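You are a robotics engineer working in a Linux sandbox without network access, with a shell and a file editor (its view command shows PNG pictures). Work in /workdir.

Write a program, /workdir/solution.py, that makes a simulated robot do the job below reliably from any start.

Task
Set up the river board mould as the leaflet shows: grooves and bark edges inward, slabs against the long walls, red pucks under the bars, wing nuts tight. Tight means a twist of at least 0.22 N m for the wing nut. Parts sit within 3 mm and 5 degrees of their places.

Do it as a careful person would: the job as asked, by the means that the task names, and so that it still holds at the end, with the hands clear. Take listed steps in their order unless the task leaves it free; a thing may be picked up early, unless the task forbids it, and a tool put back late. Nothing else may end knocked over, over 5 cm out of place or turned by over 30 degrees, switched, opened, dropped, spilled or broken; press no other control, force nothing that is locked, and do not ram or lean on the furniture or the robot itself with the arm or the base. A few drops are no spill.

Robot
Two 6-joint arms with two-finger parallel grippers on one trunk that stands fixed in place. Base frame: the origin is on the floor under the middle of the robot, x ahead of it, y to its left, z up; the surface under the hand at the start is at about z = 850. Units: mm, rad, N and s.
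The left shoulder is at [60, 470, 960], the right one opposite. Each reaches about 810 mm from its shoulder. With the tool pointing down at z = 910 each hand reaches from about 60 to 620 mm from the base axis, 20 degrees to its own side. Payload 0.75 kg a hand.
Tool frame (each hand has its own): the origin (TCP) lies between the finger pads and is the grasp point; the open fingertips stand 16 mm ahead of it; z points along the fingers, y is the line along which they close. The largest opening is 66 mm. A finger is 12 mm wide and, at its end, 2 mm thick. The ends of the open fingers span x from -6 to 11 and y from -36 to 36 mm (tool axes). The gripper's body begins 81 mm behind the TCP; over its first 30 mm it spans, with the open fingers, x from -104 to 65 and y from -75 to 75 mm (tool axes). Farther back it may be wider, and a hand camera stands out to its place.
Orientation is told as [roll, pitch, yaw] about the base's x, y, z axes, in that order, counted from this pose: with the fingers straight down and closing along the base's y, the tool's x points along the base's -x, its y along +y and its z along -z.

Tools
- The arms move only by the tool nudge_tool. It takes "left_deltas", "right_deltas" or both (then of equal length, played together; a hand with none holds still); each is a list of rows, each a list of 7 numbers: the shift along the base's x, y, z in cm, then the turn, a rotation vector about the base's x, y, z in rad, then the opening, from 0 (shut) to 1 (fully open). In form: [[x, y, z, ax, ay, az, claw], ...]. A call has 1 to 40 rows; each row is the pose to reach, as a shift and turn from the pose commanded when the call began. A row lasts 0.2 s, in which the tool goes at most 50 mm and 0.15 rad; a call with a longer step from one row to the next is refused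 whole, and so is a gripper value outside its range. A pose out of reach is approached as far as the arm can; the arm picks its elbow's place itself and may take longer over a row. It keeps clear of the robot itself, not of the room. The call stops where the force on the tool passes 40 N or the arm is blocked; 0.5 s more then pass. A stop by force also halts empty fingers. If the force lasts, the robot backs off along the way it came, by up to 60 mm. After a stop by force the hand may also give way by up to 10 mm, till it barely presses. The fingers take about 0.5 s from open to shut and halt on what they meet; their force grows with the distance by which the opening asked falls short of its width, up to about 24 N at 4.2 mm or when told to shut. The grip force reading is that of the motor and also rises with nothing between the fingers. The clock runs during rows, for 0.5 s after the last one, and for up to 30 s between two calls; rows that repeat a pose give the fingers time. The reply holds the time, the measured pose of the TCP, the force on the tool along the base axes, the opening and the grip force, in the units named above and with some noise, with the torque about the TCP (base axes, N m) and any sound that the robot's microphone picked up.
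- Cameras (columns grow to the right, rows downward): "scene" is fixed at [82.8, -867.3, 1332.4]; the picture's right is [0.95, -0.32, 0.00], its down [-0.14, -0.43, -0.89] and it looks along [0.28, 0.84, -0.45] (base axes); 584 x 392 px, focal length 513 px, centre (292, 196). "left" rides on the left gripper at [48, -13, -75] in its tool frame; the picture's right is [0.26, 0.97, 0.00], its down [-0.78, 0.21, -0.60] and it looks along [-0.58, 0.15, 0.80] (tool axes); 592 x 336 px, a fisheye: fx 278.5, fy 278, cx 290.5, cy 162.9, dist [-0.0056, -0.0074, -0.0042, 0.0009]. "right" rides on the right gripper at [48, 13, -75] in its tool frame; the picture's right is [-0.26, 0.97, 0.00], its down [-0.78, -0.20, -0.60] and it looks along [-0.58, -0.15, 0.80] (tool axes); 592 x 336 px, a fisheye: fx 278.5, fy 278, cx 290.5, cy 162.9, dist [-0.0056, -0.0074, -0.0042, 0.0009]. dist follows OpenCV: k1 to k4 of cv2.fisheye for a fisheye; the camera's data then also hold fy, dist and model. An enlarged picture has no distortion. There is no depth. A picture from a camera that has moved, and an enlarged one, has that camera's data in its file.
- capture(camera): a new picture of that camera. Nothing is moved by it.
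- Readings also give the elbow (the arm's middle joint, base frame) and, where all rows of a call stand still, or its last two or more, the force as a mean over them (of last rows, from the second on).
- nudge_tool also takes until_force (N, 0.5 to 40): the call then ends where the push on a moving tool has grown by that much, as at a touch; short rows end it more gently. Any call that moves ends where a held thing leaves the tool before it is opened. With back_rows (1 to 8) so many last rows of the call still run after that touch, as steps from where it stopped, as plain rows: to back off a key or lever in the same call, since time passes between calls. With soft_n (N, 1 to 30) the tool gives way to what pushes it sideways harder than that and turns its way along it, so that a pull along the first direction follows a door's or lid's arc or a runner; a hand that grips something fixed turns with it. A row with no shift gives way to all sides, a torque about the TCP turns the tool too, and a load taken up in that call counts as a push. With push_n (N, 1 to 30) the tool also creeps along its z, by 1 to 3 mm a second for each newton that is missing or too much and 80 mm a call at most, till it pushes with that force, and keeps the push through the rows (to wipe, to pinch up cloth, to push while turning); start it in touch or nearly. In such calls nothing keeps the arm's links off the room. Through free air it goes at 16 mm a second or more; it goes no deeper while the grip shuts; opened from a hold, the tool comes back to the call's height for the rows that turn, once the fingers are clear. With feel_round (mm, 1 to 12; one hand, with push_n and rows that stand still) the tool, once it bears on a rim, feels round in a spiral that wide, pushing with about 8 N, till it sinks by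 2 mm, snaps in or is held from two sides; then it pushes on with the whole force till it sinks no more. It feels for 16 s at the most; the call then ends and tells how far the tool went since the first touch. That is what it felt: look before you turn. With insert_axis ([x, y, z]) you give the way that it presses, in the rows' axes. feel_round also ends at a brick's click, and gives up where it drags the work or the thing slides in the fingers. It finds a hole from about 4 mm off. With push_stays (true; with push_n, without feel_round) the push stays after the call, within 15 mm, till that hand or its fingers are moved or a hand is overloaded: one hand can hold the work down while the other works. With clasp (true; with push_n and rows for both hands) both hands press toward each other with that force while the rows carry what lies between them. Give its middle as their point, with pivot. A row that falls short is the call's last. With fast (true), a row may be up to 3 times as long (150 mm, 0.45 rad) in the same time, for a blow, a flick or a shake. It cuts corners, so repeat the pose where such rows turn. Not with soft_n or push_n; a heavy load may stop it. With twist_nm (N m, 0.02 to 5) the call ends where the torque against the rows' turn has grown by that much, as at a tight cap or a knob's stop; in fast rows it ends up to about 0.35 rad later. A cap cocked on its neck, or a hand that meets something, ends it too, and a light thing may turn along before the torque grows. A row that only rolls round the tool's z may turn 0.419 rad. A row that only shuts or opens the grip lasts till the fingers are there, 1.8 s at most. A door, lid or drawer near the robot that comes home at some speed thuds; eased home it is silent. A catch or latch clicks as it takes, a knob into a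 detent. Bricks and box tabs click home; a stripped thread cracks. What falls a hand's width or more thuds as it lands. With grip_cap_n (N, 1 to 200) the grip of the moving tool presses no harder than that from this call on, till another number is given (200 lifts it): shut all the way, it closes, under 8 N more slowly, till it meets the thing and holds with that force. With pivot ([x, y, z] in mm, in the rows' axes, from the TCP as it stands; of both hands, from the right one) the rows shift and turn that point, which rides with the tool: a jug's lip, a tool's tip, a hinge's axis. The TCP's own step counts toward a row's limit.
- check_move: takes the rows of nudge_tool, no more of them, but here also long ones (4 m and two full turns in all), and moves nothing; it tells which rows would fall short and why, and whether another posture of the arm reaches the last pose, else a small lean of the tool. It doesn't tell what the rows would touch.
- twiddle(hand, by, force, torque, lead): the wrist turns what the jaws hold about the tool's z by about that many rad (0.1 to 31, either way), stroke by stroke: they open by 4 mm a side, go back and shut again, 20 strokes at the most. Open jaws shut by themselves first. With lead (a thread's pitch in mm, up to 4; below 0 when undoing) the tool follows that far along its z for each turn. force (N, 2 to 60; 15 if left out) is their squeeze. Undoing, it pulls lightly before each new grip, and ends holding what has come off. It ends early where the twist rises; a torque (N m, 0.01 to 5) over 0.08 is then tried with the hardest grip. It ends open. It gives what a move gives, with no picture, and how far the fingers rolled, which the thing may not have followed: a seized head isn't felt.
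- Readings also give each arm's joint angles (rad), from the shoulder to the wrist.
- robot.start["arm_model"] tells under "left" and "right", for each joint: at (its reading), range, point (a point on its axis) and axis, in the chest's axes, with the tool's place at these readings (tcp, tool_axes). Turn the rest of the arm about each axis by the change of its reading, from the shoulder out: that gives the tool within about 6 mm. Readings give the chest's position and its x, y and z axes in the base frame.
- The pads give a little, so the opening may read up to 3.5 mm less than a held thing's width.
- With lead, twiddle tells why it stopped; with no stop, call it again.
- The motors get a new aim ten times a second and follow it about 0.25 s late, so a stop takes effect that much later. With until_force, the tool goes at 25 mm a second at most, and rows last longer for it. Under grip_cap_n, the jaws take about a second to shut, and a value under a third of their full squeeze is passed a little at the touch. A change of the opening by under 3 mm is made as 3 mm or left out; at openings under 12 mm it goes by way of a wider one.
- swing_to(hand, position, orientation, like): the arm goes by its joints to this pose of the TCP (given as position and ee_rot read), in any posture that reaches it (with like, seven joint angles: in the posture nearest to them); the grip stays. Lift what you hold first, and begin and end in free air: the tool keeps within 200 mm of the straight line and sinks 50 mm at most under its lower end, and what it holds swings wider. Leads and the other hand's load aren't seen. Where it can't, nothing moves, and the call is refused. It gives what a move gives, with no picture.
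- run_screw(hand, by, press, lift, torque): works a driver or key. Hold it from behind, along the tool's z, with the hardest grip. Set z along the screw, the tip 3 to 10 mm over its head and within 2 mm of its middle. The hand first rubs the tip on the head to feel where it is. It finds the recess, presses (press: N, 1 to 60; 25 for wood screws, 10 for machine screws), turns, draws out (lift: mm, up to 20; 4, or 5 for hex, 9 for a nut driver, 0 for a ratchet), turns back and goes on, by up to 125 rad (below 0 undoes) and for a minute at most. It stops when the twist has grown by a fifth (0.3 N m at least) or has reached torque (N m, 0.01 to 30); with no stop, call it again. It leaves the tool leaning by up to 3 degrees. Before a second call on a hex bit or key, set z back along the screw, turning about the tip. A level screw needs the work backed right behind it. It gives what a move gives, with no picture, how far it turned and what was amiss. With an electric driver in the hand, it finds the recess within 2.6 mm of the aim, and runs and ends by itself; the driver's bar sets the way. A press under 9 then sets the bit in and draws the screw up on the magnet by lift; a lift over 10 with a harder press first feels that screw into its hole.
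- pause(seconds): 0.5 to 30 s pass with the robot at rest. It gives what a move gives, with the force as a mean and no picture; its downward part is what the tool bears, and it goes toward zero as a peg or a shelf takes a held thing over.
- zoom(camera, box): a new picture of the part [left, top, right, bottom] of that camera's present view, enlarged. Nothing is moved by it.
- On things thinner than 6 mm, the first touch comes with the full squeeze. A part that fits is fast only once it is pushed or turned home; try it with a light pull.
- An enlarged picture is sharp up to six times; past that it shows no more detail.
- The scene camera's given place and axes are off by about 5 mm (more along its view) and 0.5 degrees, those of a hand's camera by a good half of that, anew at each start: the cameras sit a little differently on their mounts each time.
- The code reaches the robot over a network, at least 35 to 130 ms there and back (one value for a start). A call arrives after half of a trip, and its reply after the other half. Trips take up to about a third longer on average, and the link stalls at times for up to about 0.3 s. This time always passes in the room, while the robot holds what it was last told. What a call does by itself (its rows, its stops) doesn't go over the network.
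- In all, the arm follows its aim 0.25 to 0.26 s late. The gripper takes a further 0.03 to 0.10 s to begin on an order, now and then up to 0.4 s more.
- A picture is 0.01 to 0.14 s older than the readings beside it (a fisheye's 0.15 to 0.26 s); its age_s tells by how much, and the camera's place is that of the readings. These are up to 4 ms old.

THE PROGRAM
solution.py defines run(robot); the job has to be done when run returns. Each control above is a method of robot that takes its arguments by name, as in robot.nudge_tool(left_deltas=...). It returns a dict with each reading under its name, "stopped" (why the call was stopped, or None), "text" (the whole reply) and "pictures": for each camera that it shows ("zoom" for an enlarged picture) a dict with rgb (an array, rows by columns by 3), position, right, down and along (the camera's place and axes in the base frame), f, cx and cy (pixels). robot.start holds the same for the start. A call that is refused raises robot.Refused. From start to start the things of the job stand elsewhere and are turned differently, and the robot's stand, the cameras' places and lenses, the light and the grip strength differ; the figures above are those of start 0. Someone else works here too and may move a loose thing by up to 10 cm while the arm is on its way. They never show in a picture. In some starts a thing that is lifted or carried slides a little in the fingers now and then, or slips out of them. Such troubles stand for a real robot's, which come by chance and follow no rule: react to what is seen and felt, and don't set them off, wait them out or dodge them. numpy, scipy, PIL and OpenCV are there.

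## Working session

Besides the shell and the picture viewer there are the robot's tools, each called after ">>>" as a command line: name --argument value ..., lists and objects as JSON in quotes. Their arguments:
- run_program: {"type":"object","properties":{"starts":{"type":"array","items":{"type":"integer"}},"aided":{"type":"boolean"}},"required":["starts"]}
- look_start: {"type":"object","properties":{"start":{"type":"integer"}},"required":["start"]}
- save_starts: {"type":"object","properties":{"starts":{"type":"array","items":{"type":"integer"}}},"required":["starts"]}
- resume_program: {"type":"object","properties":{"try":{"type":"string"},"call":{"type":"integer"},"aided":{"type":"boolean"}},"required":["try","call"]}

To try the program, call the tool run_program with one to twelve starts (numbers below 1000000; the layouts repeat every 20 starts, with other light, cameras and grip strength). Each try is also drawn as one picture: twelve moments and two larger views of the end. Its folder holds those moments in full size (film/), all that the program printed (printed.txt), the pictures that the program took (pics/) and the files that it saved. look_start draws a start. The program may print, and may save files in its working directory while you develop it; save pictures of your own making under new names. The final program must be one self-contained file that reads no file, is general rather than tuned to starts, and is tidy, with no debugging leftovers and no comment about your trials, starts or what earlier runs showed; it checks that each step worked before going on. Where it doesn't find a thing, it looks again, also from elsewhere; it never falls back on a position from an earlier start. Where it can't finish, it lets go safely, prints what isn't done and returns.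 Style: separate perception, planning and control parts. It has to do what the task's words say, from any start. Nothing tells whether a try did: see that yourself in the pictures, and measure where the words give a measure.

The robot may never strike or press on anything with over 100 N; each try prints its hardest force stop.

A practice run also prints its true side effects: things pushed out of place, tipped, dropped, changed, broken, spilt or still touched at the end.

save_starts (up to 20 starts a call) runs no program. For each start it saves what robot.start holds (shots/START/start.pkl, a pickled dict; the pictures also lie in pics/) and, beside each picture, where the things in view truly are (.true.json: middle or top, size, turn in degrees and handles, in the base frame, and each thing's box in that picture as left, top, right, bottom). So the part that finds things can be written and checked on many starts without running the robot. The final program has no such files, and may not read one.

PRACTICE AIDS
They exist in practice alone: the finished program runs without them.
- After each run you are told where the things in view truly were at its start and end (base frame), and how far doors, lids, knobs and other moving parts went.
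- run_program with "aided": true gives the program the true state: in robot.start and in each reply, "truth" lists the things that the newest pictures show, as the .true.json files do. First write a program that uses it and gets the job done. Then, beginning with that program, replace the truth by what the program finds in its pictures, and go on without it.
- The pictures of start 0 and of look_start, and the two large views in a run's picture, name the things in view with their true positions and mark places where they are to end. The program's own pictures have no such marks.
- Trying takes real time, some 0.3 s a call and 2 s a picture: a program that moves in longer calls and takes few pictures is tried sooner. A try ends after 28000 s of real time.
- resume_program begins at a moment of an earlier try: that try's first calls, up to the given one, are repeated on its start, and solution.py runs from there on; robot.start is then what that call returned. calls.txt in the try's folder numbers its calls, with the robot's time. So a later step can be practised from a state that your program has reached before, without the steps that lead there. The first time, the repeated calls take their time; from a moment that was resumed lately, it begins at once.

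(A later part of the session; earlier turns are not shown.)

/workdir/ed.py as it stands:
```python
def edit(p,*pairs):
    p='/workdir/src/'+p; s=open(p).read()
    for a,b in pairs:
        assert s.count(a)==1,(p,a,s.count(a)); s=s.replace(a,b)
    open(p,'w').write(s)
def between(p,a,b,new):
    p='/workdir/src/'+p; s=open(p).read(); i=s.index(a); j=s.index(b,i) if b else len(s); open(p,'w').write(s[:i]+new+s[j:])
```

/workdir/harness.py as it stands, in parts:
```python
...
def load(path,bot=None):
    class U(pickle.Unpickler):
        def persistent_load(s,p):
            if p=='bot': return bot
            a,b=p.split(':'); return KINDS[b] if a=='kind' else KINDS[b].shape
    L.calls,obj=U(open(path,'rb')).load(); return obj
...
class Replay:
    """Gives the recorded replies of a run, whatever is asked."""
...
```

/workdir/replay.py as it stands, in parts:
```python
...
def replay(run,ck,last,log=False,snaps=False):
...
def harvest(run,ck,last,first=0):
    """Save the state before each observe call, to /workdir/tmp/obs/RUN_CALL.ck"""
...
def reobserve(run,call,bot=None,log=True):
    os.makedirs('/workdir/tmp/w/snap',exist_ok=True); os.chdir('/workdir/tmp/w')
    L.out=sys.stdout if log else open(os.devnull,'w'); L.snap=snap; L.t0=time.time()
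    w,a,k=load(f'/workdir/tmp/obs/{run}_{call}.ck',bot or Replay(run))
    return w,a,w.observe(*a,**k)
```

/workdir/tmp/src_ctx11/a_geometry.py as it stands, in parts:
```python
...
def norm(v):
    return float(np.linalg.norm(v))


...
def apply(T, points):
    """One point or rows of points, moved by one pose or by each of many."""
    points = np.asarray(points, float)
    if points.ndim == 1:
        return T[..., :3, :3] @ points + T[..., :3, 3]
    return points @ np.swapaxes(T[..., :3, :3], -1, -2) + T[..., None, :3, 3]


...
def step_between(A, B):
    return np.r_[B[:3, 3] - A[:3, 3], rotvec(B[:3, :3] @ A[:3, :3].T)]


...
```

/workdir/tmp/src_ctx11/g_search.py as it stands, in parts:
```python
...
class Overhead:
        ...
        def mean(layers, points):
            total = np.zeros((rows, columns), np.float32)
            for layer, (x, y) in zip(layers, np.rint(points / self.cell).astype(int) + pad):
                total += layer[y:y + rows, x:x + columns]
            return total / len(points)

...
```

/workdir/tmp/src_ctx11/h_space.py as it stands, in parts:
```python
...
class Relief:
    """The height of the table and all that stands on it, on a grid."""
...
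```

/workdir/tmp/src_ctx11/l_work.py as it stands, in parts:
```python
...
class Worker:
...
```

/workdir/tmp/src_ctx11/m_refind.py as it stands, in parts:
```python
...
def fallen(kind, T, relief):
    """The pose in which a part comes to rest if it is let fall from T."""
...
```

```bash
cd /workdir; cat replay.py drive.py harness.py; ls runs/040_start62/*.ck | tr '\n' ' '; sed -n 1,200p src/b_shapes.py
```

```text
"""replay(run, ck, last) re-runs the job offline from a checkpoint with the recorded replies."""
import sys; sys.path.insert(0,'/workdir')
from drive import *
def replay(run,ck,last,log=False,snaps=False):
    bot=Replay(run,last); job,places,in_a_row=load(f'/workdir/runs/{run}/c{ck}.ck',bot); upgrade(job)
    os.makedirs('/workdir/tmp/w/snap',exist_ok=True); os.chdir('/workdir/tmp/w')
    L.out=sys.stdout if log else open(os.devnull,'w'); L.ck=lambda *a:None; L.rec=lambda a:None; L.snap=snap if snaps else (lambda *a,**k:None); L.t0=time.time()
    try:
        if in_a_row: job.recover(places,in_a_row)
        for p in job.steps[job.steps.index(places):]: job.complete(p)
    except Replay.End as e: print('END',e)
    return job
def harvest(run,ck,last,first=0):
    """Save the state before each observe call, to /workdir/tmp/obs/RUN_CALL.ck"""
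    os.makedirs('/workdir/tmp/obs',exist_ok=True); old=Worker.observe
    def observe(self,*a,**k):
        if L.calls+1>=first: save(f'/workdir/tmp/obs/{run}_{L.calls+1}',(self,a,k))
        return old(self,*a,**k)
    Worker.observe=observe
    try: return replay(run,ck,last)
    finally: Worker.observe=old
def reobserve(run,call,bot=None,log=True):
    os.makedirs('/workdir/tmp/w/snap',exist_ok=True); os.chdir('/workdir/tmp/w')
    L.out=sys.stdout if log else open(os.devnull,'w'); L.snap=snap; L.t0=time.time()
    w,a,k=load(f'/workdir/tmp/obs/{run}_{call}.ck',bot or Replay(run))
    return w,a,w.observe(*a,**k)
from harness import *
from o_job import *
def setup(robot):
    robot=Bot(robot); L.ck=lambda n,o: save(f'c{L.calls}',o); return robot
def limit(first,n,in_a_row=0):
    complete=Job.complete
    def some(self,places):
        i=self.steps.index(places)
        if i==first and in_a_row: self.recover(places,in_a_row)
        if first<=i<n: complete(self,places)
    Job.complete=some
def fresh(robot,n=7):
    limit(0,n); Job(setup(robot)).run()
def again(robot,path,n=7):
    job,places,in_a_row=load('/workdir/runs/'+path,setup(robot))
    upgrade(job)
    limit(job.steps.index(places),n,in_a_row); Job.begin=lambda s:None; job.run()
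def upgrade(job):
    for p in job.scene.parts:
        if not hasattr(p,'seat'): p.seat=inv(job.scene.plate.T)@p.T if p.place else None
    for a in job.arms:
        for k,v in dict(adrift=True,anchored_bias=a.bias,haste=1.0).items():
            if not hasattr(a,k): setattr(a,k,v)
"""Development harness: logging, call counting, checkpoints."""
import sys,os,time,pickle,copyreg,io,glob
sys.path[:0]=['/workdir','/workdir/src']
import devlog; from devlog import L,trace
import c_parts, numpy as np, cv2
KINDS={k.name:k for k in vars(c_parts).values() if isinstance(k,c_parts.Kind)}
class Bot:
    def __init__(s,robot):
        s.r=robot; s.start=robot.start; s.Refused=robot.Refused; s.last=robot.start
        L.out=open('log.txt','w'); L.t0=time.time(); L.snap=snap; L.rec=rec; L.ck=save; os.makedirs('snap',exist_ok=True)
    def __getattr__(s,name):
        f=getattr(s.r,name)
        def call(**k):
            r=f(**k); L.calls+=1; L.clock=r.get('clock',L.clock); s.last=r
            if name=='zoom': L.pics+=1
            with open('replies.pk','ab') as g: pickle.dump((L.calls,name,{**r,'pictures':{c:{**p,'rgb':cv2.imencode('.png',p['rgb'])[1]} for c,p in r.get('pictures',{}).items()}}),g)
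            if r.get('stopped'): trace('STOPPED',name,r['stopped'])
            t=r.get('text','')
            for w in ('sound','heard','thud','click','crack'):
                if w in t: trace('SOUND',[l for l in t.split('\n') if w in l][0][:200]); break
            return r
        return call
class P(pickle.Pickler):
    def persistent_id(s,o):
        if isinstance(o,(Bot,Replay)): return 'bot'
        if isinstance(o,c_parts.Kind) and o.name in KINDS: return 'kind:'+o.name
        for k in KINDS.values():
            if o is k.shape: return 'shape:'+k.name
    def reducer_override(s,o):
        if isinstance(o,np.ndarray) and o.ndim==3 and o.shape[0]>300 and o.dtype==np.float32:
            return (unpack,(cv2.imencode('.png',np.clip(o*256,0,65535).astype(np.uint16))[1].tobytes(),))
        return NotImplemented
def unpack(b): return cv2.imdecode(np.frombuffer(b,np.uint8),-1).astype(np.float32)/256
def save(name,obj):
    with open(f'{name}.ck','wb') as f: P(f).dump((L.calls,obj))
    trace('CK',name,'call',L.calls)
def load(path,bot=None):
    class U(pickle.Unpickler):
        def persistent_load(s,p):
            if p=='bot': return bot
            a,b=p.split(':'); return KINDS[b] if a=='kind' else KINDS[b].shape
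    L.calls,obj=U(open(path,'rb')).load(); return obj
def snap(shot,bodies,label='',others=()):
    from viz import draw
    im=draw(shot,list(bodies),list(others),label=f'{L.calls} {label}')
    cv2.imwrite(f'snap/{L.calls:04d}_{label.replace(" ","_")}.jpg',im,[cv2.IMWRITE_JPEG_QUALITY,90])
def rec(a):
    n=a.hand.name; r=a.reply
    with open('rec.txt','a') as f: print(L.calls,L.clock,int(n=='right'),*np.r_[a.command,a.hand.angles,a.bias,r[n+'_force'],r[n+'_moment'],a.hand.load_torques(a.hand.angles)*a.bearing].round(5),file=f)

class Replay:
    """Gives the recorded replies of a run, whatever is asked."""
    class Refused(Exception): pass
    class End(BaseException): pass
    def __init__(s,run,last=10**9):
        s.replies={}; s.end=last
        with open(f'/workdir/runs/{run}/replies.pk','rb') as f:
            while True:
                try: n,name,r=pickle.load(f)
                except EOFError: break
                s.replies[n]=(name,r)
    def reply(s,n):
        r=s.replies[n][1]
        return {**r,'pictures':{c:{**p,'rgb':cv2.imdecode(p['rgb'],-1)} for c,p in r['pictures'].items()}}
    def __getattr__(s,name):
        def call(**k):
            L.calls+=1
            if L.calls>s.end or L.calls not in s.replies or s.replies[L.calls][0]!=name: raise Replay.End(L.calls,name)
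            L.clock=s.replies[L.calls][1].get('clock',L.clock)
            return s.reply(L.calls)
        return call
runs/040_start62/c115.ck runs/040_start62/c145.ck runs/040_start62/c159.ck runs/040_start62/c175.ck runs/040_start62/c177.ck runs/040_start62/c183.ck runs/040_start62/c264.ck runs/040_start62/c369.ck runs/040_start62/c385.ck runs/040_start62/c43.ck runs/040_start62/c68.ck runs/040_start62/c90.ck from a_geometry import *
# ======================================================================================
# Shapes: the edges that a camera can see, and convex solids that hide what lies behind
# ======================================================================================


class Solid:
    """A convex solid, held as planes (normals . x <= offsets) and as corners."""

    def __init__(self, corners):
        hull = ConvexHull(corners)
        planes = hull.equations
        _, first = np.unique(np.round(planes, 2) + 0.0, axis=0, return_index=True)
        self.normals, self.offsets = planes[first, :3], -planes[first, 3]
        self.corners = np.asarray(corners, float)[hull.vertices]
        self.centre = self.corners.mean(0)
        self.radius = np.linalg.norm(self.corners - self.centre, axis=1).max()

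    def hides(self, eye, points, margin):
        """Which points lie behind the solid, grown by margin, as seen from eye."""
        rays = points - eye
        length = np.linalg.norm(rays, axis=1)
        along = np.clip(rays @ (self.centre - eye) / length ** 2, 0, 1)
        miss = np.linalg.norm(eye + along[:, None] * rays - self.centre, axis=1)
        near = np.flatnonzero(miss < self.radius + abs(margin))
        hidden = np.zeros(len(points), bool)
        if len(near):
            rate = rays[near] @ self.normals.T
            room = self.offsets + margin - self.normals @ eye
            at = room / np.where(np.abs(rate) < 1e-9, 1e-9, rate)
            enter = np.where(rate < 0, at, 0).max(1)
            leave = np.where(rate >= 0, at, np.inf).min(1)
            hidden[near] = (enter < leave) & (enter < 1)
        return hidden

    def edge_points(self, spacing):
        """The corners, and points along the edges between them."""
        on_plane = (np.abs(self.corners @ self.normals.T - self.offsets) < 0.3).astype(int)
        points = [self.corners]
        for i, j in np.argwhere(np.triu(on_plane @ on_plane.T >= 2, 1)):
            count = int(norm(self.corners[i] - self.corners[j]) / spacing) + 2
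            points.append(np.linspace(self.corners[i], self.corners[j], count)[1:-1])
        return np.vstack(points)

    def surface_points(self, spacing):
        """Points all over the faces and edges."""
        axes = [np.linspace(a, b, int((b - a) / spacing) + 2) for a, b in zip(self.corners.min(0), self.corners.max(0))]
        grid = box_corners(*axes)
        depths = self.offsets - grid @ self.normals.T
        points = grid + self.normals[depths.argmin(1)] * depths.min(1)[:, None]
        return np.vstack([self.edge_points(spacing), points[(np.abs(depths.min(1)) < spacing / 2) & (self.distance(points) < 0.1)]])

    def distance(self, points):
        """A lower bound of each point's distance from the solid, negative inside."""
        return (points @ self.normals.T - self.offsets).max(-1)


def thinned(points, spacing):
    return points[np.sort(np.unique(np.round(points / spacing), axis=0, return_index=True)[1])]


def box_corners(x, y, z):
    return np.array(list(itertools.product(x, y, z)), float)


def circle(radius, count, centre=(0, 0)):
    angles = (np.arange(count) + 0.5) * 2 * np.pi / count
    return np.c_[np.cos(angles), np.sin(angles)] * radius + centre


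def extruded(outline, z0, z1):
    return np.vstack([np.c_[outline, np.full(len(outline), z)] for z in (z0, z1)])


class Shape:
    """Edges are sampled: each sample has a point, a tangent, the normals of its two faces
    and the look of the material that it bounds. The sides of a shiny shape mirror what it stands
    on, so only the edges of its upward faces show. The flaw tells how far off its edges may seem."""

    def __init__(self, spacing, shiny=False, flaw=0.15):
        self.spacing, self.shiny, self.flaw = spacing, shiny, flaw
        self.samples = np.zeros((0, 13))
        self.shafts = []
        self.solids = []

    def _add(self, points, tangents, face, other, look):
        columns = [np.broadcast_to(c, points.shape) for c in (points, tangents, face, other)]
        self.samples = np.vstack([self.samples, np.c_[np.hstack(columns), np.full(len(points), look)]])

    def line(self, a, b, face, other, look, count=None):
        a, b = np.asarray(a, float), np.asarray(b, float)
        count = count or max(2, round(norm(b - a) / self.spacing))
        share = (np.arange(count) + 0.5) / count
        self._add(a + share[:, None] * (b - a), unit(b - a), face, other, look)

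    def rim(self, centre, radius, up, look, hole=False, count=28):
        """A round edge on a flat face whose normal is up (1 or -1) times z."""
        radial = np.c_[circle(1, count), np.zeros(count)]
        self._add(centre + radius * radial, np.cross(EZ, radial), up * EZ, -radial if hole else radial, look)

    def shaft(self, centre, radius, z0, z1, look):
        self.shafts.append((np.asarray(centre, float), radius, z0, z1, look))

    def cylinder(self, centre, radius, z0, z1):
        self.solids.append(Solid(extruded(circle(radius, 14, centre), z0, z1)))

    def prism(self, outline, z0, z1, look, frame=np.eye(4), skip=(), faces=(1, -1), uprights=True):
        """The edges of an anticlockwise outline, drawn out from z0 to z1."""
        R, outline = frame[:3, :3], np.asarray(outline, float)
        sides = np.roll(outline, -1, 0) - outline
        outward = unit(np.c_[sides[:, 1], -sides[:, 0], np.zeros(len(sides))])
        for i, a in enumerate(outline):
            if i in skip:
                continue
            for up in faces:
                ends = apply(frame, [[*p, z1 if up > 0 else z0] for p in (a, a + sides[i])])
                self.line(*ends, R @ EZ * up, R @ outward[i], look)
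            if uprights and np.cross(outward[i - 1], outward[i])[2] > 0.5:
                self.line(*apply(frame, [[*a, z0], [*a, z1]]), R @ outward[i - 1], R @ outward[i], look)

    def seen_from(self, eye, up=EZ):
        """Points, tangents, outward directions, looks and outline flags of the edges facing eye."""
        points, tangents, face, other = (self.samples[:, i:i + 3] for i in (0, 3, 6, 9))
        sight = unit(eye - points)
        a, b = (face * sight).sum(1), (other * sight).sum(1)
        swap = (a <= 0.05)[:, None]
        inner, outer = np.where(swap, other, face), np.where(swap, face, other)
        outward = outer - inner * (outer * inner).sum(1, keepdims=True)
        facing = ((a > 0.1) & ((face @ up > 0.35) | (not self.shiny))) | ((b > 0.1) & ((other @ up > 0.35) | (not self.shiny)))
        parts = [np.c_[points, tangents, outward, self.samples[:, 12], np.minimum(a, b) <= 0.05][facing]]
        for centre, radius, z0, z1, look in self.shafts:
            towards = eye[:2] - centre
            if norm(towards) < 2 * radius:
                continue
            count = max(3, round((z1 - z0) / min(self.spacing, 2.0)))
            heights = z0 + (np.arange(count) + 0.5) / count * (z1 - z0)
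            for side in (-1, 1):
                radial = level(heading(towards) + side * np.arccos(radius / norm(towards)))
                parts.append(np.c_[np.tile(centre + radius * radial[:2], (count, 1)), heights,
                                   np.tile([*EZ, *radial, look, 1], (count, 1))])
        return np.vstack(parts)

    def corners(self):
        return np.vstack([solid.corners for solid in self.solids])

    def cloud(self):
        return np.vstack([points for solid in self.solids for points in (solid.edge_points(7.0), solid.centre)])

    def centre(self):
        return (self.corners.min(0) + self.corners.max(0)) / 2

    def radius(self):
        return np.linalg.norm(self.corners - self.centre, axis=1).max()


def solid_shape(*corner_sets):
    shape = Shape(0)
    shape.solids = [Solid(corners) for corners in corner_sets]
    return shape


def rectangle(length, width):
    return np.array([[-1, -1], [1, -1], [1, 1], [-1, 1]]) * [length / 2, width / 2]


def clearance(a, b, enough=20.0):
    """The gap between two bodies, or enough if it is wider than that."""
    gap = enough
    if norm(apply(a.T, a.shape.centre) - apply(b.T, b.shape.centre)) < a.shape.radius + b.shape.radius + enough:
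        for one, other in ((a, b), (b, a)):
            points, corners = apply(inv(other.T) @ one.T, one.shape.cloud), other.shape.corners
            points = points[((points > corners.min(0) - gap) & (points < corners.max(0) + gap)).all(1)]
            if len(points):
                gap = min(gap, *(solid.distance(points).min() for solid in other.shape.solids))
    return gap
```

```bash
cd /workdir; cat > tmp/ew62.py <<'E'
import sys; sys.path.insert(0,'/workdir')
from replay import *
np.set_printoptions(precision=2,suppress=True,linewidth=150)
bot=Replay('040_start62'); job,places,r=load('/workdir/runs/040_start62/c115.ck',bot)
for p in job.scene.parts:
    if p.kind is END:
        print(apply(p.T,p.shape.centre),p.T[:3,2],np.sqrt(np.diag(job.scene.covariance[job.scene.blocks[p],job.scene.blocks[p]]))*[1,1,1,57,57,57], apply(inv(job.scene.board),apply(p.T,p.shape.centre)))
print(job.scene.plate.at)
old=Worker.observe
def observe(self,arm,part,*a,**k):
    r=old(self,arm,part,*a,**k)
    print(L.calls,'obs',r,apply(part.T,part.shape.centre),part.T[:3,2], 'grip',None if part.grip is None else (apply(part.grip,part.shape.centre),part.grip[:3,2]))
    return r
Worker.observe=observe
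replay('040_start62',115,152)
E
python3 tmp/ew62.py 2>&1 | tail -20
```

```text
[566.6  417.3  881.51] [0.01 0.07 1.  ] [1.58 1.18 0.57 0.9  0.43 0.21] [-455.28   94.99    2.58]
[481.58 374.41 871.82] [ 0.   -0.02  1.  ] [1.52 0.97 0.58 0.26 0.46 0.2 ] [-403.72   14.92   -7.15]
[424.47 -25.53 879.  ]
118 obs True [566.55 417.42 881.39] [0.02 0.07 1.  ] grip None
123 obs True [570.74 416.68 920.21] [-0.01  0.08  1.  ] grip (array([-1.41,  0.07, 18.84]), array([ 0.04,  0.  , -1.  ]))
125 obs True [381.47  83.93 953.52] [ 0.01 -0.    1.  ] grip (array([-1.56,  0.13, 19.06]), array([ 0.03,  0.  , -1.  ]))
128 obs True [441.97 124.36 949.07] [-0.01  0.21  0.98] grip (array([-1.58,  0.17, 19.1 ]), array([ 0.03,  0.  , -1.  ]))
145 obs False [432.5  134.02 925.7 ] [ 0.1  -0.01  1.  ] grip (array([-1.22,  0.17, 19.64]), array([-0.07,  0.  , -1.  ]))
148 obs True [432.84 135.06 962.95] [ 0.15 -0.02  0.99] grip (array([-2.8 ,  0.16, 16.87]), array([-0.11,  0.  , -0.99]))
150 obs True [434.36  83.18 962.95] [-0.01  0.01  1.  ] grip (array([-2.42,  0.17, 16.67]), array([-0.11,  0.  , -0.99]))
152 obs True [435.44  83.22 949.6 ] [-0.  0.  1.] grip (array([-2.28,  0.18, 16.62]), array([-0.11,  0.  , -0.99]))
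END (153, 'nudge_tool')
```

```bash
cd /workdir; cat > tmp/ewsurvey.py <<'E'
import sys; sys.path.insert(0,'/workdir')
from replay import *
import json
np.set_printoptions(precision=1,suppress=True,linewidth=170)
def truth(s):
    seen={}
    for f in glob.glob(f'/workdir/shots/{s%20}/pics/*.true.json'):
        j=json.load(open(f))
        for t in (j if isinstance(j,list) else j.get('things',[])):
            if 'end wall' in t['name']: seen[tuple(t['centre'])]=t
    return list(seen.values())
for run in sorted(glob.glob('/workdir/runs/03[89]_*')+glob.glob('/workdir/runs/040_*')):
    cks=sorted(glob.glob(run+'/c*.ck'),key=lambda f:int(f.split('/c')[-1][:-3]))
    if not cks: continue
    job,_,_=load(cks[0],None); s=int(run.split('start')[1]); sc=job.scene
    for p in sc.parts:
        if p.kind is END:
            c=apply(p.T,p.shape.centre); t=min(truth(s),key=lambda t:norm(c-t['centre']))
            F=fallen(END,p.T,Relief(sc.board,[])); f=apply(F,p.shape.centre)
            tilt=lambda T: np.degrees(np.arccos(np.abs(T[2,:3]).max()))
            print(s,'err',c-t['centre'],'tilt',round(tilt(p.T),1),t['tilt'],'| fallen err',f-t['centre'],round(tilt(F),1),'turn',round(norm(step_between(p.T,F)[3:])/DEG,1),'board',apply(inv(sc.board),c))
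E
python3 tmp/ewsurvey.py 2>&1 | tail -50
```

```text
/workdir/tmp/ewsurvey.py:20: RuntimeWarning: invalid value encountered in arccos
  tilt=lambda T: np.degrees(np.arccos(np.abs(T[2,:3]).max()))
41 err [ 7.  -2.8 -1.8] tilt 2.8 0 | fallen err [ 7.  -2.8 -0. ] 0.0 turn 2.8 board [-456.7   95.     1.2]
41 err [ 5.6 -2.4 -0.5] tilt 1.2 0 | fallen err [ 5.6 -2.4 -0. ] 0.0 turn 1.2 board [-404.2   13.7    2.5]
42 err [-3.2 -2.7 -0.3] tilt 4.0 0 | fallen err [-3.2 -2.7 -0.1] 0.0 turn 4.0 board [-454.6   95.     2.8]
42 err [-2.6  1.1 -3.8] tilt 3.7 0 | fallen err [-2.6  1.1 -0. ] 0.0 turn 3.7 board [-406.1   15.1   -0.8]
43 err [-2.4  3.2 -1.9] tilt 2.2 0 | fallen err [-2.4  3.2 -0. ] 0.0 turn 2.2 board [-404.8   14.5    1.1]
43 err [-2.1  5.9 -2.6] tilt 5.3 7 | fallen err [-2.1  5.9  0. ] 7.2 turn 3.2 board [-534.4  122.9   -4.6]
44 err [ 1.9 -2.3 -5.5] tilt 4.3 0 | fallen err [ 1.9 -2.3 -0.1] 0.0 turn 4.3 board [-400.3   12.    -2.5]
44 err [ 1.7 -6.3 -0.5] tilt 2.9 90 | fallen err [ 1.7 -6.3 -0. ] 0.0 turn 2.9 board [-540.4  146.7  -19.3]
45 err [-14.2   8.1  -1.5] tilt 2.9 0 | fallen err [-14.2   8.1  -0. ] 0.0 turn 2.9 board [-480.5  108.5    1.5]
45 err [-13.7   7.1  -1.2] tilt 0.2 0 | fallen err [-13.7   7.1  -0. ] 0.0 turn 0.2 board [-405.2   15.1    1.8]
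47 err [ 3.1 -1.1 -1. ] tilt 1.0 0 | fallen err [ 3.1 -1.1  0. ] 0.0 turn 1.0 board [-404.9   15.     2. ]
47 err [ 2.2 -1.  -1.2] tilt 2.3 0 | fallen err [ 2.2 -1.  -0. ] 0.0 turn 2.3 board [-547.   108.6  -10.3]
48 err [ 6.3 -4.5 -0.7] tilt 1.6 0 | fallen err [ 6.3 -4.5  2.8] 31.1 turn 32.7 board [-490.8   88.1    2.3]
48 err [ 5.  -4.1 -0.3] tilt 1.2 0 | fallen err [ 5.  -4.1  0.1] 0.0 turn 1.2 board [-402.   -51.1    2.7]
50 err [-4.3  1.9 -2.4] tilt 4.9 5 | fallen err [-4.3  1.9 -0.6] 4.6 turn 1.5 board [-549.8  117.5   -4.3]
50 err [-6.5 -0.2 -0.9] tilt 1.2 0 | fallen err [-6.5 -0.2 -0. ] 0.0 turn 1.2 board [-404.6   14.4    2.1]
51 err [ 4.6 -5.2 -0.8] tilt 2.8 0 | fallen err [ 4.6 -5.2 -0. ] 0.0 turn 2.8 board [-527.7  100.9   -9.8]
51 err [ 3.  -4.4 -0.7] tilt 1.0 0 | fallen err [ 3.  -4.4  0. ] 0.0 turn 1.0 board [-404.4   14.1    2.3]
59 err [-1.6  0.9 -1.2] tilt 1.1 0 | fallen err [-1.6  0.9 -0.1] 0.0 turn 1.1 board [-404.6   14.6    1.9]
59 err [-1.3  0.7 -1.5] tilt 3.0 0 | fallen err [-1.3  0.7 -0. ] 0.0 turn 3.0 board [-519.9   81.3  -10.5]
49 err [ 7.1 -1.2 -1.3] tilt 1.7 0 | fallen err [ 7.1 -1.2  0. ] 0.0 turn 1.7 board [-457.1   94.7    1.7]
49 err [ 6.6 -1.1 -1.2] tilt 2.1 0 | fallen err [ 6.6 -1.1  0. ] 0.0 turn 2.1 board [-404.8   14.     1.8]
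53 err [ 2.1  2.5 -2. ] tilt 6.1 7 | fallen err [ 2.1  2.5 -0.3] 6.4 turn 2.8 board [-520.8  125.7   -2. ]
53 err [ 0.6  1.1 -1.2] tilt 0.8 0 | fallen err [0.6 1.1 0. ] 0.0 turn 0.8 board [-396.5   45.5    1.8]
54 err [ 0.7 -1.3 -1.3] tilt 2.1 0 | fallen err [ 0.7 -1.3  0. ] 0.0 turn 2.1 board [-405.2   15.5    1.6]
54 err [ 0.8 -1.1 -1.5] tilt 2.0 0 | fallen err [ 0.8 -1.1  0.1] 0.0 turn 2.0 board [-482.8   63.7    1.5]
55 err [-0.5  1.3 -0.6] tilt 0.7 0 | fallen err [-0.5  1.3 -0. ] 0.0 turn 0.7 board [-405.    14.1    2.4]
55 err [-0.9  0.8 -1.6] tilt 2.9 0 | fallen err [-0.9  0.8  0. ] 0.0 turn 2.9 board [-551.4   75.3  -10.6]
56 err [ 5.1 -1.2 -0.8] tilt 6.8 7 | fallen err [ 5.1 -1.2  0.8] 6.6 turn 1.3 board [-530.4  119.    -2.9]
56 err [ 4.9 -1.8 -0.7] tilt 2.9 0 | fallen err [ 4.9 -1.8  0.1] 0.0 turn 2.9 board [-482.   -56.1    2.2]
58 err [-3.2 -3.2 -1.4] tilt 1.7 0 | fallen err [-3.2 -3.2  0. ] 0.0 turn 1.7 board [-405.    15.1    1.6]
58 err [-2.8 -1.7 -0.8] tilt 4.6 5 | fallen err [-2.8 -1.7  0. ] 4.7 turn 1.0 board [-552.1   77.    -2.8]
61 err [  8.6  -1.3 -10.6] tilt 8.4 0 | fallen err [ 8.6 -1.3 -0. ] 0.0 turn 8.4 board [-457.3   97.2   -7.6]
61 err [ 5.8  0.6 -0.5] tilt 2.3 0 | fallen err [ 5.8  0.6 -0. ] 0.0 turn 2.3 board [-406.3   14.3    2.5]
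62 err [-1.4 -3.7 -0.5] tilt 4.1 0 | fallen err [-1.4 -3.7 -0.1] 0.0 turn 4.1 board [-454.8   95.     2.6]
62 err [ -1.4  -2.6 -10.2] tilt 0.9 0 | fallen err [-1.4 -2.6 -0. ] 0.0 turn 0.9 board [-403.3   14.9   -7.2]
68 err [ 5.4 -5.9 -0.8] tilt 3.0 0 | fallen err [ 5.4 -5.9  0.1] 0.0 turn 3.0 board [-489.2   87.2    2.1]
68 err [ 5.6 -4.9 -0.6] tilt 1.9 0 | fallen err [ 5.6 -4.9  0. ] 0.0 turn 1.9 board [-401.   -50.4    2.4]
70 err [-3.4  1.3 -1.2] tilt 4.7 5 | fallen err [-3.4  1.3  0. ] 4.7 turn 2.0 board [-549.3  116.4   -3.2]
70 err [ -3.9   2.9 -10.8] tilt 2.2 0 | fallen err [-3.9  2.9  0. ] 0.0 turn 2.2 board [-407.9   14.8   -7.8]
71 err [ 4.1 -3.5 -1.1] tilt 1.9 0 | fallen err [ 4.1 -3.5 -0. ] 0.0 turn 1.9 board [-405.8   14.5    2. ]
71 err [ 5.3 -5.3 -1.1] tilt 2.7 0 | fallen err [ 5.3 -5.3 -0. ] nan turn 2.7 board [-528.2  101.   -10.1]
79 err [-0.3 -0.3 -1.5] tilt 3.2 0 | fallen err [-0.3 -0.3 -0. ] nan turn 3.2 board [-520.    81.4  -10.4]
79 err [ -0.2  -0.9 -11.2] tilt 0.9 0 | fallen err [-0.2 -0.9 -0.1] 0.0 turn 0.9 board [-403.9   15.3   -8.1]
```

```bash
cd /workdir; cp -r src tmp/src_ctx12a; ls tmp/obs | wc -l; ls tmp/obs | sed 's/_[0-9]*.ck//' | sort | uniq -c; du -sh tmp/obs; df -h /workdir | tail -1; cat > tmp/harv.py <<'E'
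import sys; sys.path.insert(0,'/workdir')
from replay import *
run=sys.argv[1]; first,last=int(sys.argv[2]),int(sys.argv[3])
cks=sorted(int(f.split('/c')[-1][:-3]) for f in glob.glob(f'/workdir/runs/{run}/c*.ck'))
ck=max(c for c in cks if c<=first)
t=time.time(); harvest(run,ck,last,first); print(run,time.time()-t)
E
rm -rf tmp/obs; (python3 tmp/harv.py 040_start62 43 186; python3 tmp/harv.py 040_start53 43 480) > tmp/h1.log 2>&1 &
(python3 tmp/harv.py 040_start70 43 200; python3 tmp/harv.py 040_start79 140 240;  python3 tmp/harv.py 040_start61 100 200) > tmp/h2.log 2>&1; wait; cat tmp/h1.log tmp/h2.log; ls tmp/obs | wc -l
```

```text
16
     16 038_start48
25M	tmp/obs
/dev/vda        252G   12G   70G  15% /
END (183, 'nudge_tool')
040_start62 51.95366454124451
END (150, 'nudge_tool')
040_start53 12.538890600204468
END (160, 'nudge_tool')
040_start70 24.39884042739868
END (201, 'swing_to')
040_start79 11.093456268310547
END (201, 'nudge_tool')
040_start61 21.61388397216797
102
```

```bash
cd /workdir; cat > tmp/harv.py <<'E'
import sys; sys.path.insert(0,'/workdir')
from replay import *
for spec in sys.argv[1:]:
    run,first,last=spec.split(':'); first,last=int(first),int(last)
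    cks=sorted(int(f.split('/c')[-1][:-3]) for f in glob.glob(f'/workdir/runs/{run}/c*.ck'))
    for a,b in zip(cks,cks[1:]):
        if first<=a<last: harvest(run,a,b)
E
python3 tmp/harv.py 040_start53:100:700 040_start49:43:300 > tmp/h1.log 2>&1 &
python3 tmp/harv.py 040_start70:120:660 040_start68:43:260 040_start56:95:190  > tmp/h2.log 2>&1; wait; grep -v END tmp/h1.log tmp/h2.log | head; ls tmp/obs | wc -l; du -sh tmp/obs
cat > tmp/reobs.py <<'E'
import sys; sys.path.insert(0,'/workdir')
from replay import *
np.set_printoptions(precision=2,suppress=True,linewidth=170)
out=sys.argv[1]; kinds=sys.argv[2].split(',') if len(sys.argv)>2 else None
res={}; bots={}
oldf=Worker.fitted; sup=[]
def fitted(self,shot,part):
    r=oldf(self,shot,part); sup.append(r[1]); return r
Worker.fitted=fitted
for f in sorted(glob.glob('/workdir/tmp/obs/*.ck')):
    run,call=f.split('/')[-1][:-3].rsplit('_',1)
    if run not in bots: bots={run:Replay(run)}
    L.out=open(os.devnull,'w'); L.snap=lambda *a,**k:None; L.t0=time.time()
    w,a,k=load(f,bots[run]); part=a[1]
    if kinds and part.name not in kinds: continue
    was=part.T; sup.clear()
    try: ok=w.observe(*a,**k)
    except Replay.End: continue
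    res[run,int(call)]=(part.name,'held' if part.hand else 'placed' if part.place else 'loose',ok,list(sup),step_between(was,part.T)*[1,1,1,57,57,57],part.T)
pickle.dump(res,open(out,'wb'))
E
```

```text
451
685M	tmp/obs
```

```bash
cd /workdir; sed -i "s#sys.path\[:0\]=\['/workdir','/workdir/src'\]#sys.path[:0]=['/workdir',os.environ.get('SRC','/workdir/src')]#" harness.py; cat > tmp/e1.py <<'E'
import sys; sys.path.insert(0,'/workdir')
from ed import *
edit('b_shapes.py',("""        swap = (a <= 0.05)[:, None]
        inner, outer = np.where(swap, other, face), np.where(swap, face, other)
        outward = outer - inner * (outer * inner).sum(1, keepdims=True)
        facing = ((a > 0.1) & ((face @ up > 0.35) | (not self.shiny))) | ((b > 0.1) & ((other @ up > 0.35) | (not self.shiny)))
        parts = [np.c_[points, tangents, outward, self.samples[:, 12], np.minimum(a, b) <= 0.05][facing]]
""","""        least = 0.05 if self.shiny else 0.008
        swap = (a <= least)[:, None]
        inner, outer = np.where(swap, other, face), np.where(swap, face, other)
        outward = outer - inner * (outer * inner).sum(1, keepdims=True)
        facing = (a > 0.1) & (face @ up > 0.35) | (b > 0.1) & (other @ up > 0.35) if self.shiny else np.maximum(a, b) > least
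        parts = [np.c_[points, tangents, outward, self.samples[:, 12], np.minimum(a, b) <= least][facing]]
"""))
E
python3 tmp/e1.py; (SRC=/workdir/tmp/src_ctx12a python3 tmp/reobs.py /workdir/tmp/old.pk &  python3 tmp/reobs.py /workdir/tmp/new.pk; wait) 2>&1 | tail -5; cat > tmp/cmp.py <<'E'
import pickle,sys,numpy as np,collections
np.set_printoptions(precision=2,suppress=True,linewidth=170)
a,b=(pickle.load(open(f,'rb')) for f in sys.argv[1:3]); g=collections.defaultdict(list)
for k in a:
    if k in b: g[a[k][:2]].append((max(a[k][3]),max(b[k][3]),len(a[k][3]),len(b[k][3]),a[k][2],b[k][2],np.linalg.norm(a[k][4][:3]),np.linalg.norm(b[k][4][:3])))
for k,v in sorted(g.items()): print(k,len(v),np.mean(v,0))
for k in a:
    if k in b and (len(sys.argv)>3 and a[k][:2]==tuple(sys.argv[3].split(':')) or a[k][2]!=b[k][2]): print(k,a[k][:2],np.array(a[k][3]),a[k][4],'|',np.array(b[k][3]),b[k][4])
E
python3 tmp/cmp.py tmp/old.pk tmp/new.pk
```

```text
('ash slab', 'held') 12 [0.89 0.89 1.   1.   1.   1.   0.59 0.54]
('ash slab', 'loose') 4 [0.78 0.78 1.25 1.25 0.75 0.75 0.46 0.46]
('ash slab', 'placed') 9 [0.82 0.87 1.11 1.11 1.   1.   1.06 1.32]
('bar', 'held') 22 [0.96 0.96 1.   1.   1.   1.   0.42 0.46]
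('bar', 'loose') 8 [0.99 0.99 1.   1.   1.   1.   0.24 0.24]
('bar', 'placed') 4 [0.67 0.66 2.   2.   1.   1.   1.27 1.27]
('end wall', 'held') 81 [0.77 0.78 1.26 1.35 0.99 1.   1.1  1.31]
('end wall', 'loose') 33 [0.73 0.71 1.45 1.58 0.82 0.79 1.03 1.01]
('end wall', 'placed') 10 [0.77 0.76 1.5  1.5  0.9  1.   1.02 1.29]
('long wall', 'held') 59 [0.76 0.76 1.02 1.   1.   1.   0.56 0.54]
('long wall', 'loose') 21 [0.81 0.82 1.   1.   1.   1.   0.61 0.61]
('long wall', 'placed') 11 [0.81 0.8  1.18 1.18 1.   1.   0.55 0.55]
('puck', 'held') 36 [0.74 0.75 1.28 1.17 1.   1.   0.34 0.34]
('puck', 'loose') 16 [0.81 0.8  1.   1.06 1.   1.   0.3  0.3 ]
('puck', 'placed') 9 [0.84 0.78 1.11 1.11 1.   1.   0.4  0.36]
('walnut slab', 'held') 12 [0.89 0.89 1.   1.   1.   1.   0.74 0.73]
('walnut slab', 'loose') 3 [0.89 0.88 1.   1.   1.   1.   0.33 0.28]
('walnut slab', 'placed') 9 [0.82 0.82 1.33 1.33 1.   1.   1.97 1.97]
('washer', 'held') 41 [0.71 0.71 1.59 1.44 1.   1.   0.43 0.42]
('washer', 'loose') 10 [0.81 0.82 1.1  1.1  1.   1.   0.42 0.41]
('washer', 'placed') 8 [0.79 0.79 1.   1.   1.   1.   0.35 0.34]
('wing nut', 'held') 12 [0.74 0.74 1.   1.   1.   1.   0.21 0.21]
('wing nut', 'loose') 3 [0.72 0.72 1.   1.   1.   1.   0.67 0.67]
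('wing nut', 'placed') 17 [0.71 0.71 1.12 1.12 1.   1.   0.14 0.15]
('040_start56', 183) ('end wall', 'placed') [0.3  0.33] [0. 0. 0. 0. 0. 0.] | [0.62 0.61] [-0.01 -0.76 -0.09  0.01  0.   -0.25]
('040_start62', 118) ('end wall', 'loose') [0.74] [-0.13  0.16 -0.06  0.06  0.12 -0.17] | [0.41 0.44] [0. 0. 0. 0. 0. 0.]
('040_start62', 145) ('end wall', 'held') [0.09 0.31 0.11 0.09] [-2.44  0.26 -0.44  0.64  5.93 -0.01] | [0.12 0.74] [-0.89  0.55  1.72  1.12  7.95 -0.26]
('040_start68', 151) ('end wall', 'loose') [0.82] [ 0.34 -0.01 -0.09 -0.06 -0.03  0.14] | [0.51 0.5 ] [0. 0. 0. 0. 0. 0.]
('040_start68', 204) ('end wall', 'loose') [0.3  0.31] [0. 0. 0. 0. 0. 0.] | [0.63 0.65] [-0.43 -0.   -0.08 -0.03  0.08 -0.07]
('040_start79', 177) ('end wall', 'loose') [0.59 0.76] [ 3.02 -0.21 -0.35 -0.08  0.07  0.17] | [0.47 0.53] [0. 0. 0. 0. 0. 0.]
('040_start79', 198) ('end wall', 'loose') [0.31 0.32] [0. 0. 0. 0. 0. 0.] | [0.65 0.65] [-0.06  0.06 -0.05  0.02  0.04 -0.14]
```

```bash
cd /workdir; cat > tmp/e1.py <<'E'
import sys; sys.path.insert(0,'/workdir')
from ed import *
edit('b_shapes.py',("""        least = 0.05 if self.shiny else 0.008
        swap = (a <= least)[:, None]
""","""        grazing = 0.008 if self.radius > 50 else 0.1
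        swap = (a <= grazing / 2)[:, None]
"""),("""        facing = (a > 0.1) & (face @ up > 0.35) | (b > 0.1) & (other @ up > 0.35) if self.shiny else np.maximum(a, b) > least
        parts = [np.c_[points, tangents, outward, self.samples[:, 12], np.minimum(a, b) <= least][facing]]
""","""        facing = (a > grazing) & ((face @ up > 0.35) | (not self.shiny)) | (b > grazing) & ((other @ up > 0.35) | (not self.shiny))
        parts = [np.c_[points, tangents, outward, self.samples[:, 12], np.minimum(a, b) <= grazing / 2][facing]]
"""))
E
python3 tmp/e1.py; cat > tmp/re1.py <<'E'
import sys; sys.path.insert(0,'/workdir')
from replay import *
np.set_printoptions(precision=2,suppress=True,linewidth=170)
os.system('rm -f /workdir/tmp/w/snap/*')
for spec in sys.argv[1:]:
    run,call=spec.split(':'); print(spec); w,a,ok=reobserve(run,int(call)); print(ok,apply(a[1].T,a[1].shape.centre),a[1].T[:3,2])
E
python3 tmp/re1.py 040_start62:118 040_start68:151 040_start79:177 040_start56:183 040_start68:204 040_start62:123 2>&1 | cut -c1-200; python3 mont.py tmp/a.png 3 0.75 tmp/w/snap/*
```

```text
040_start62:118
[118 0s 0r]    fit left [  0.66 318.  ] [-0.37  0.05  0.32  0.   -0.01  0.  ] ['end wall 0.41', 'end wall 0.29']
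[118 0s 0r]    fit left [  0.7 317. ] [-0.03  0.81  0.97  0.11 -0.04 -0.01] ['end wall 0.44', 'end wall 0.27']
False [566.6  417.3  881.51] [0.01 0.07 1.  ]
040_start68:151
[151 0s 0r]    fit left [  0.78 325.  ] [-0.3  -0.08 -0.12 -0.01  0.   -0.  ] ['end wall 0.51']
[151 0s 0r]    fit left [  0.76 327.  ] [-0.38 -0.05 -0.55 -0.02 -0.   -0.02] ['end wall 0.50']
False [422.29 475.07 881.44] [0.   0.03 1.  ]
040_start79:177
[177 0s 0r]    fit left [  0.74 282.  ] [-0.02 -0.1  -0.34  0.    0.03 -0.02] ['end wall 0.47']
[177 0s 0r]    fit left [  0.76 283.  ] [-0.03 -0.01 -0.43 -0.01  0.02 -0.01] ['end wall 0.53']
False [560.81 484.55 868.83] [0.01 0.05 1.  ]
040_start56:183
[183 0s 0r]    fit right [  0.73 449.  ] [-0.02  0.07  0.22 -0.04 -0.01 -0.02] ['long wall 0.40', 'bar 0.88', 'end wall 0.62']
[183 0s 0r]    fit right [  0.75 446.  ] [-0.01  0.53  1.07 -0.14 -0.01 -0.07] ['long wall 0.42', 'bar 0.91', 'end wall 0.61']
[183 0s 0r]    saw end wall 0.62 [-0.01 -0.76 -0.09  0.01  0.   -0.25]
True [ 364.95 -127.12  898.88] [ 0. -0.  1.]
040_start68:204
[204 0s 0r]    fit right [  0.64 551.  ] [ 0.11 -0.01  0.3  -0.05 -0.19 -0.03] ['bar 0.88', 'end wall 0.63', 'long wall 0.30']
[204 0s 0r]    fit right [  0.7 546. ] [ 0.65  0.42  0.03 -0.17 -0.33 -0.12] ['bar 0.88', 'end wall 0.65', 'long wall 0.64']
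[204 0s 0r]    saw end wall 0.63 [-0.43 -0.   -0.08 -0.03  0.08 -0.07]
True [416.73 -41.65 898.72] [0. 0. 1.]
040_start62:123
[123 0s 0r]    fit left [  0.55 266.  ] [-0.06  0.   -0.05  0.01  0.01 -0.  ] ['end wall 0.49', 'end wall 0.31']
[123 0s 0r]    slips [0.39 0.22 0.3  0.16 0.25 0.17 0.16 0.24 0.28 0.46 0.36 0.39 0.27 0.31 0.29 0.24]
[123 0s 0r]    fit left [  0.62 286.  ] [-0.06  0.01 -0.05  0.01  0.01 -0.  ] ['end wall 0.62', 'end wall 0.31']
[123 0s 0r]    fit left [  0.75 257.  ] [-0.68  0.65 -0.47  0.1   0.05 -0.07] ['end wall 0.77', 'end wall 0.55']
[123 0s 0r]    saw end wall 0.77 [-0.68  0.69 -3.17  1.53 -2.41  0.2 ]
True [564.34 417.71 922.77] [-0.02  0.05  1.  ]
```

View /workdir/tmp/a.png

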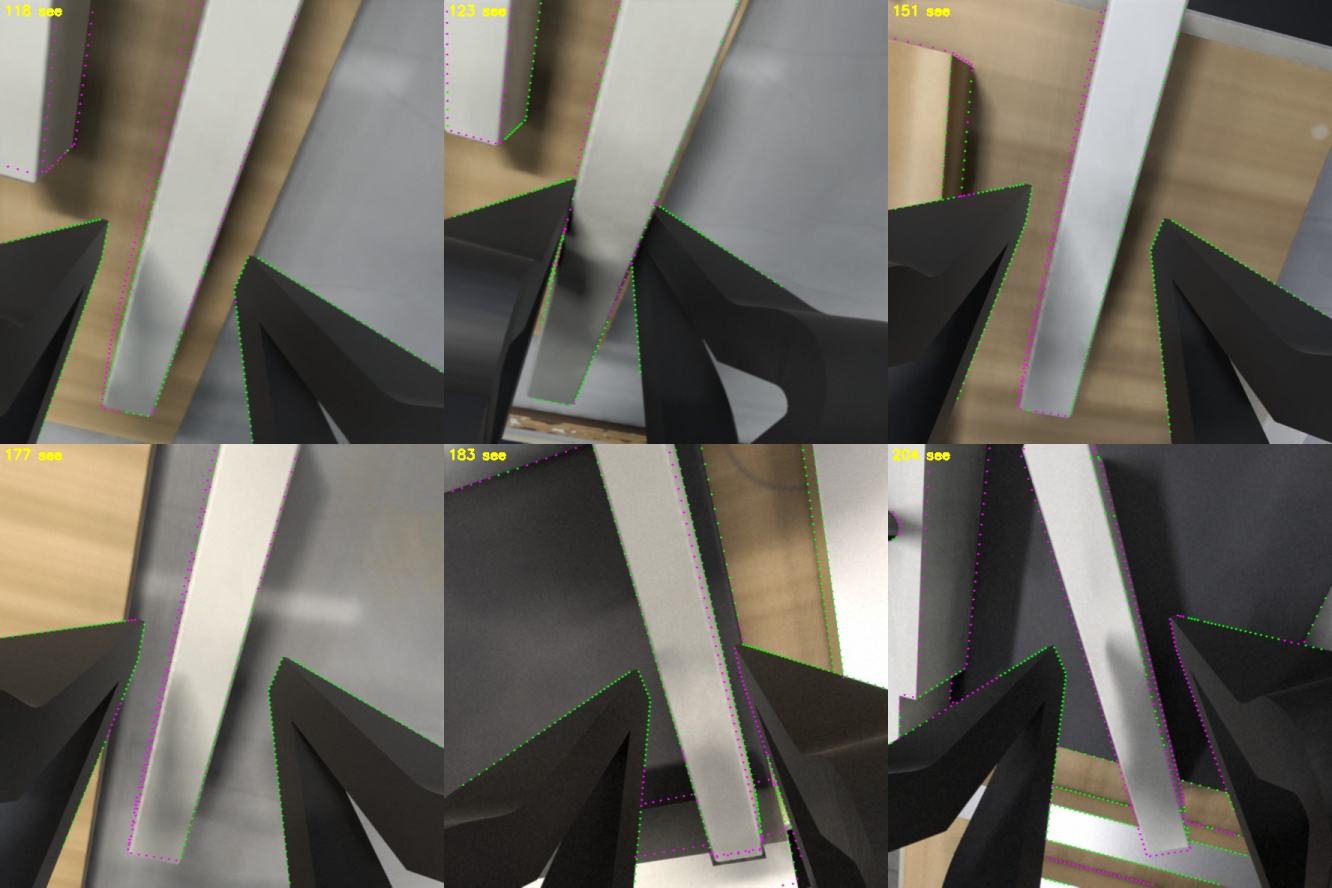

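```bash
cd /workdir; cat > tmp/pegpos.py <<'E'
import sys; sys.path.insert(0,'/workdir')
from replay import *
np.set_printoptions(precision=0,suppress=True,linewidth=170)
for run in sorted(glob.glob('/workdir/runs/03[89]_*')+glob.glob('/workdir/runs/040_*')):
    cks=sorted(glob.glob(run+'/c*.ck'),key=lambda f:int(f.split('/c')[-1][:-3]))
    if not cks: continue
    job,_,_=load(cks[0],None); s=int(run.split('start')[1]); sc=job.scene
    w=np.array([apply(inv(sc.board),p.at) for p in sc.parts if p.kind is WASHER]); w=w[np.argsort(w[:,1])]
    print(s,*w, 'lying nuts',sum(p.kind is NUT and p.T[2,2]<.9 for p in sc.parts))
E
python3 tmp/pegpos.py; python3 - <<'E'
import cv2
im=cv2.imread('/workdir/runs/040_start56/snap/0818_see.jpg'); h,w=im.shape[:2]
cv2.imwrite('/workdir/tmp/a.png',cv2.resize(im[int(h*.42):int(h*.9),:int(w*.7)],None,fx=2.2,fy=2.2))
E
```

```text
41 [395. -60.  -9.] [395.  10.  -9.] [395.  80.  -9.] [395. 151.  -9.] lying nuts 1
42 [396. -60.  -9.] [396.  10.  -9.] [395.  80.  -9.] [395. 150.  -9.] lying nuts 2
43 [396. -60.  -9.] [396.  10.  -9.] [395.  80.  -9.] [395. 150.  -9.] lying nuts 2
44 [396. -60.  -9.] [395.  10.  -9.] [395.  80.  -9.] [395. 150.  -9.] lying nuts 0
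45 [395. -60.  -9.] [395.  10.  -9.] [395.  80.  -9.] [395. 151.  -9.] lying nuts 1
47 [395. -60.  -9.] [395.  10.  -9.] [395.  80.  -9.] [395. 150.  -9.] lying nuts 0
48 [395. -60.  -9.] [395.  10.  -9.] [395.  80.  -9.] [395. 150.  -9.] lying nuts 1
50 [395. -60.  -9.] [395.  10.  -9.] [395.  80.  -9.] [395. 150.  -9.] lying nuts 0
51 [395. -61.  -9.] [395.  10.  -9.] [395.  80.  -9.] [395. 150.  -9.] lying nuts 1
59 [396. -60.  -9.] [396.  10.  -9.] [396.  80.  -9.] [396. 151.  -9.] lying nuts 0
49 [395. -60.  -9.] [395.  10.  -9.] [395.  80.  -9.] [395. 149.  -9.] lying nuts 0
53 [395. -61.  -9.] [395.   9.  -9.] [395.  80.  -9.] [395. 150.  -9.] lying nuts 1
54 [396. -60.  -9.] [395.  10.  -9.] [395.  80.  -9.] [395. 150.  -9.] lying nuts 0
55 [396. -60.  -9.] [395.  10.  -9.] [395.  80.  -9.] [395. 150.  -9.] lying nuts 0
56 [396. -60.  -9.] [395.  10.  -9.] [395.  80.  -9.] [395. 150.  -9.] lying nuts 1
58 [396. -60.  -9.] [395.  10.  -9.] [395.  80.  -9.] [395. 150.  -9.] lying nuts 0
61 [395. -60.  -9.] [395.  10.  -9.] [395.  80.  -9.] [395. 151.  -9.] lying nuts 1
62 [396. -60.  -9.] [396.  10.  -9.] [395.  80.  -9.] [395. 150.  -9.] lying nuts 2
68 [395. -60.  -9.] [395.  10.  -9.] [395.  80.  -9.] [395. 150.  -9.] lying nuts 1
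70 [395. -61.  -9.] [395.  10.  -9.] [395.  80.  -9.] [395. 150.  -9.] lying nuts 0
71 [396. -61.  -9.] [395.  10.  -9.] [395.  80.  -9.] [395. 151.  -9.] lying nuts 1
79 [396. -61.  -9.] [396.  10.  -9.] [396.  80.  -9.] [396. 151.  -9.] lying nuts 0
```

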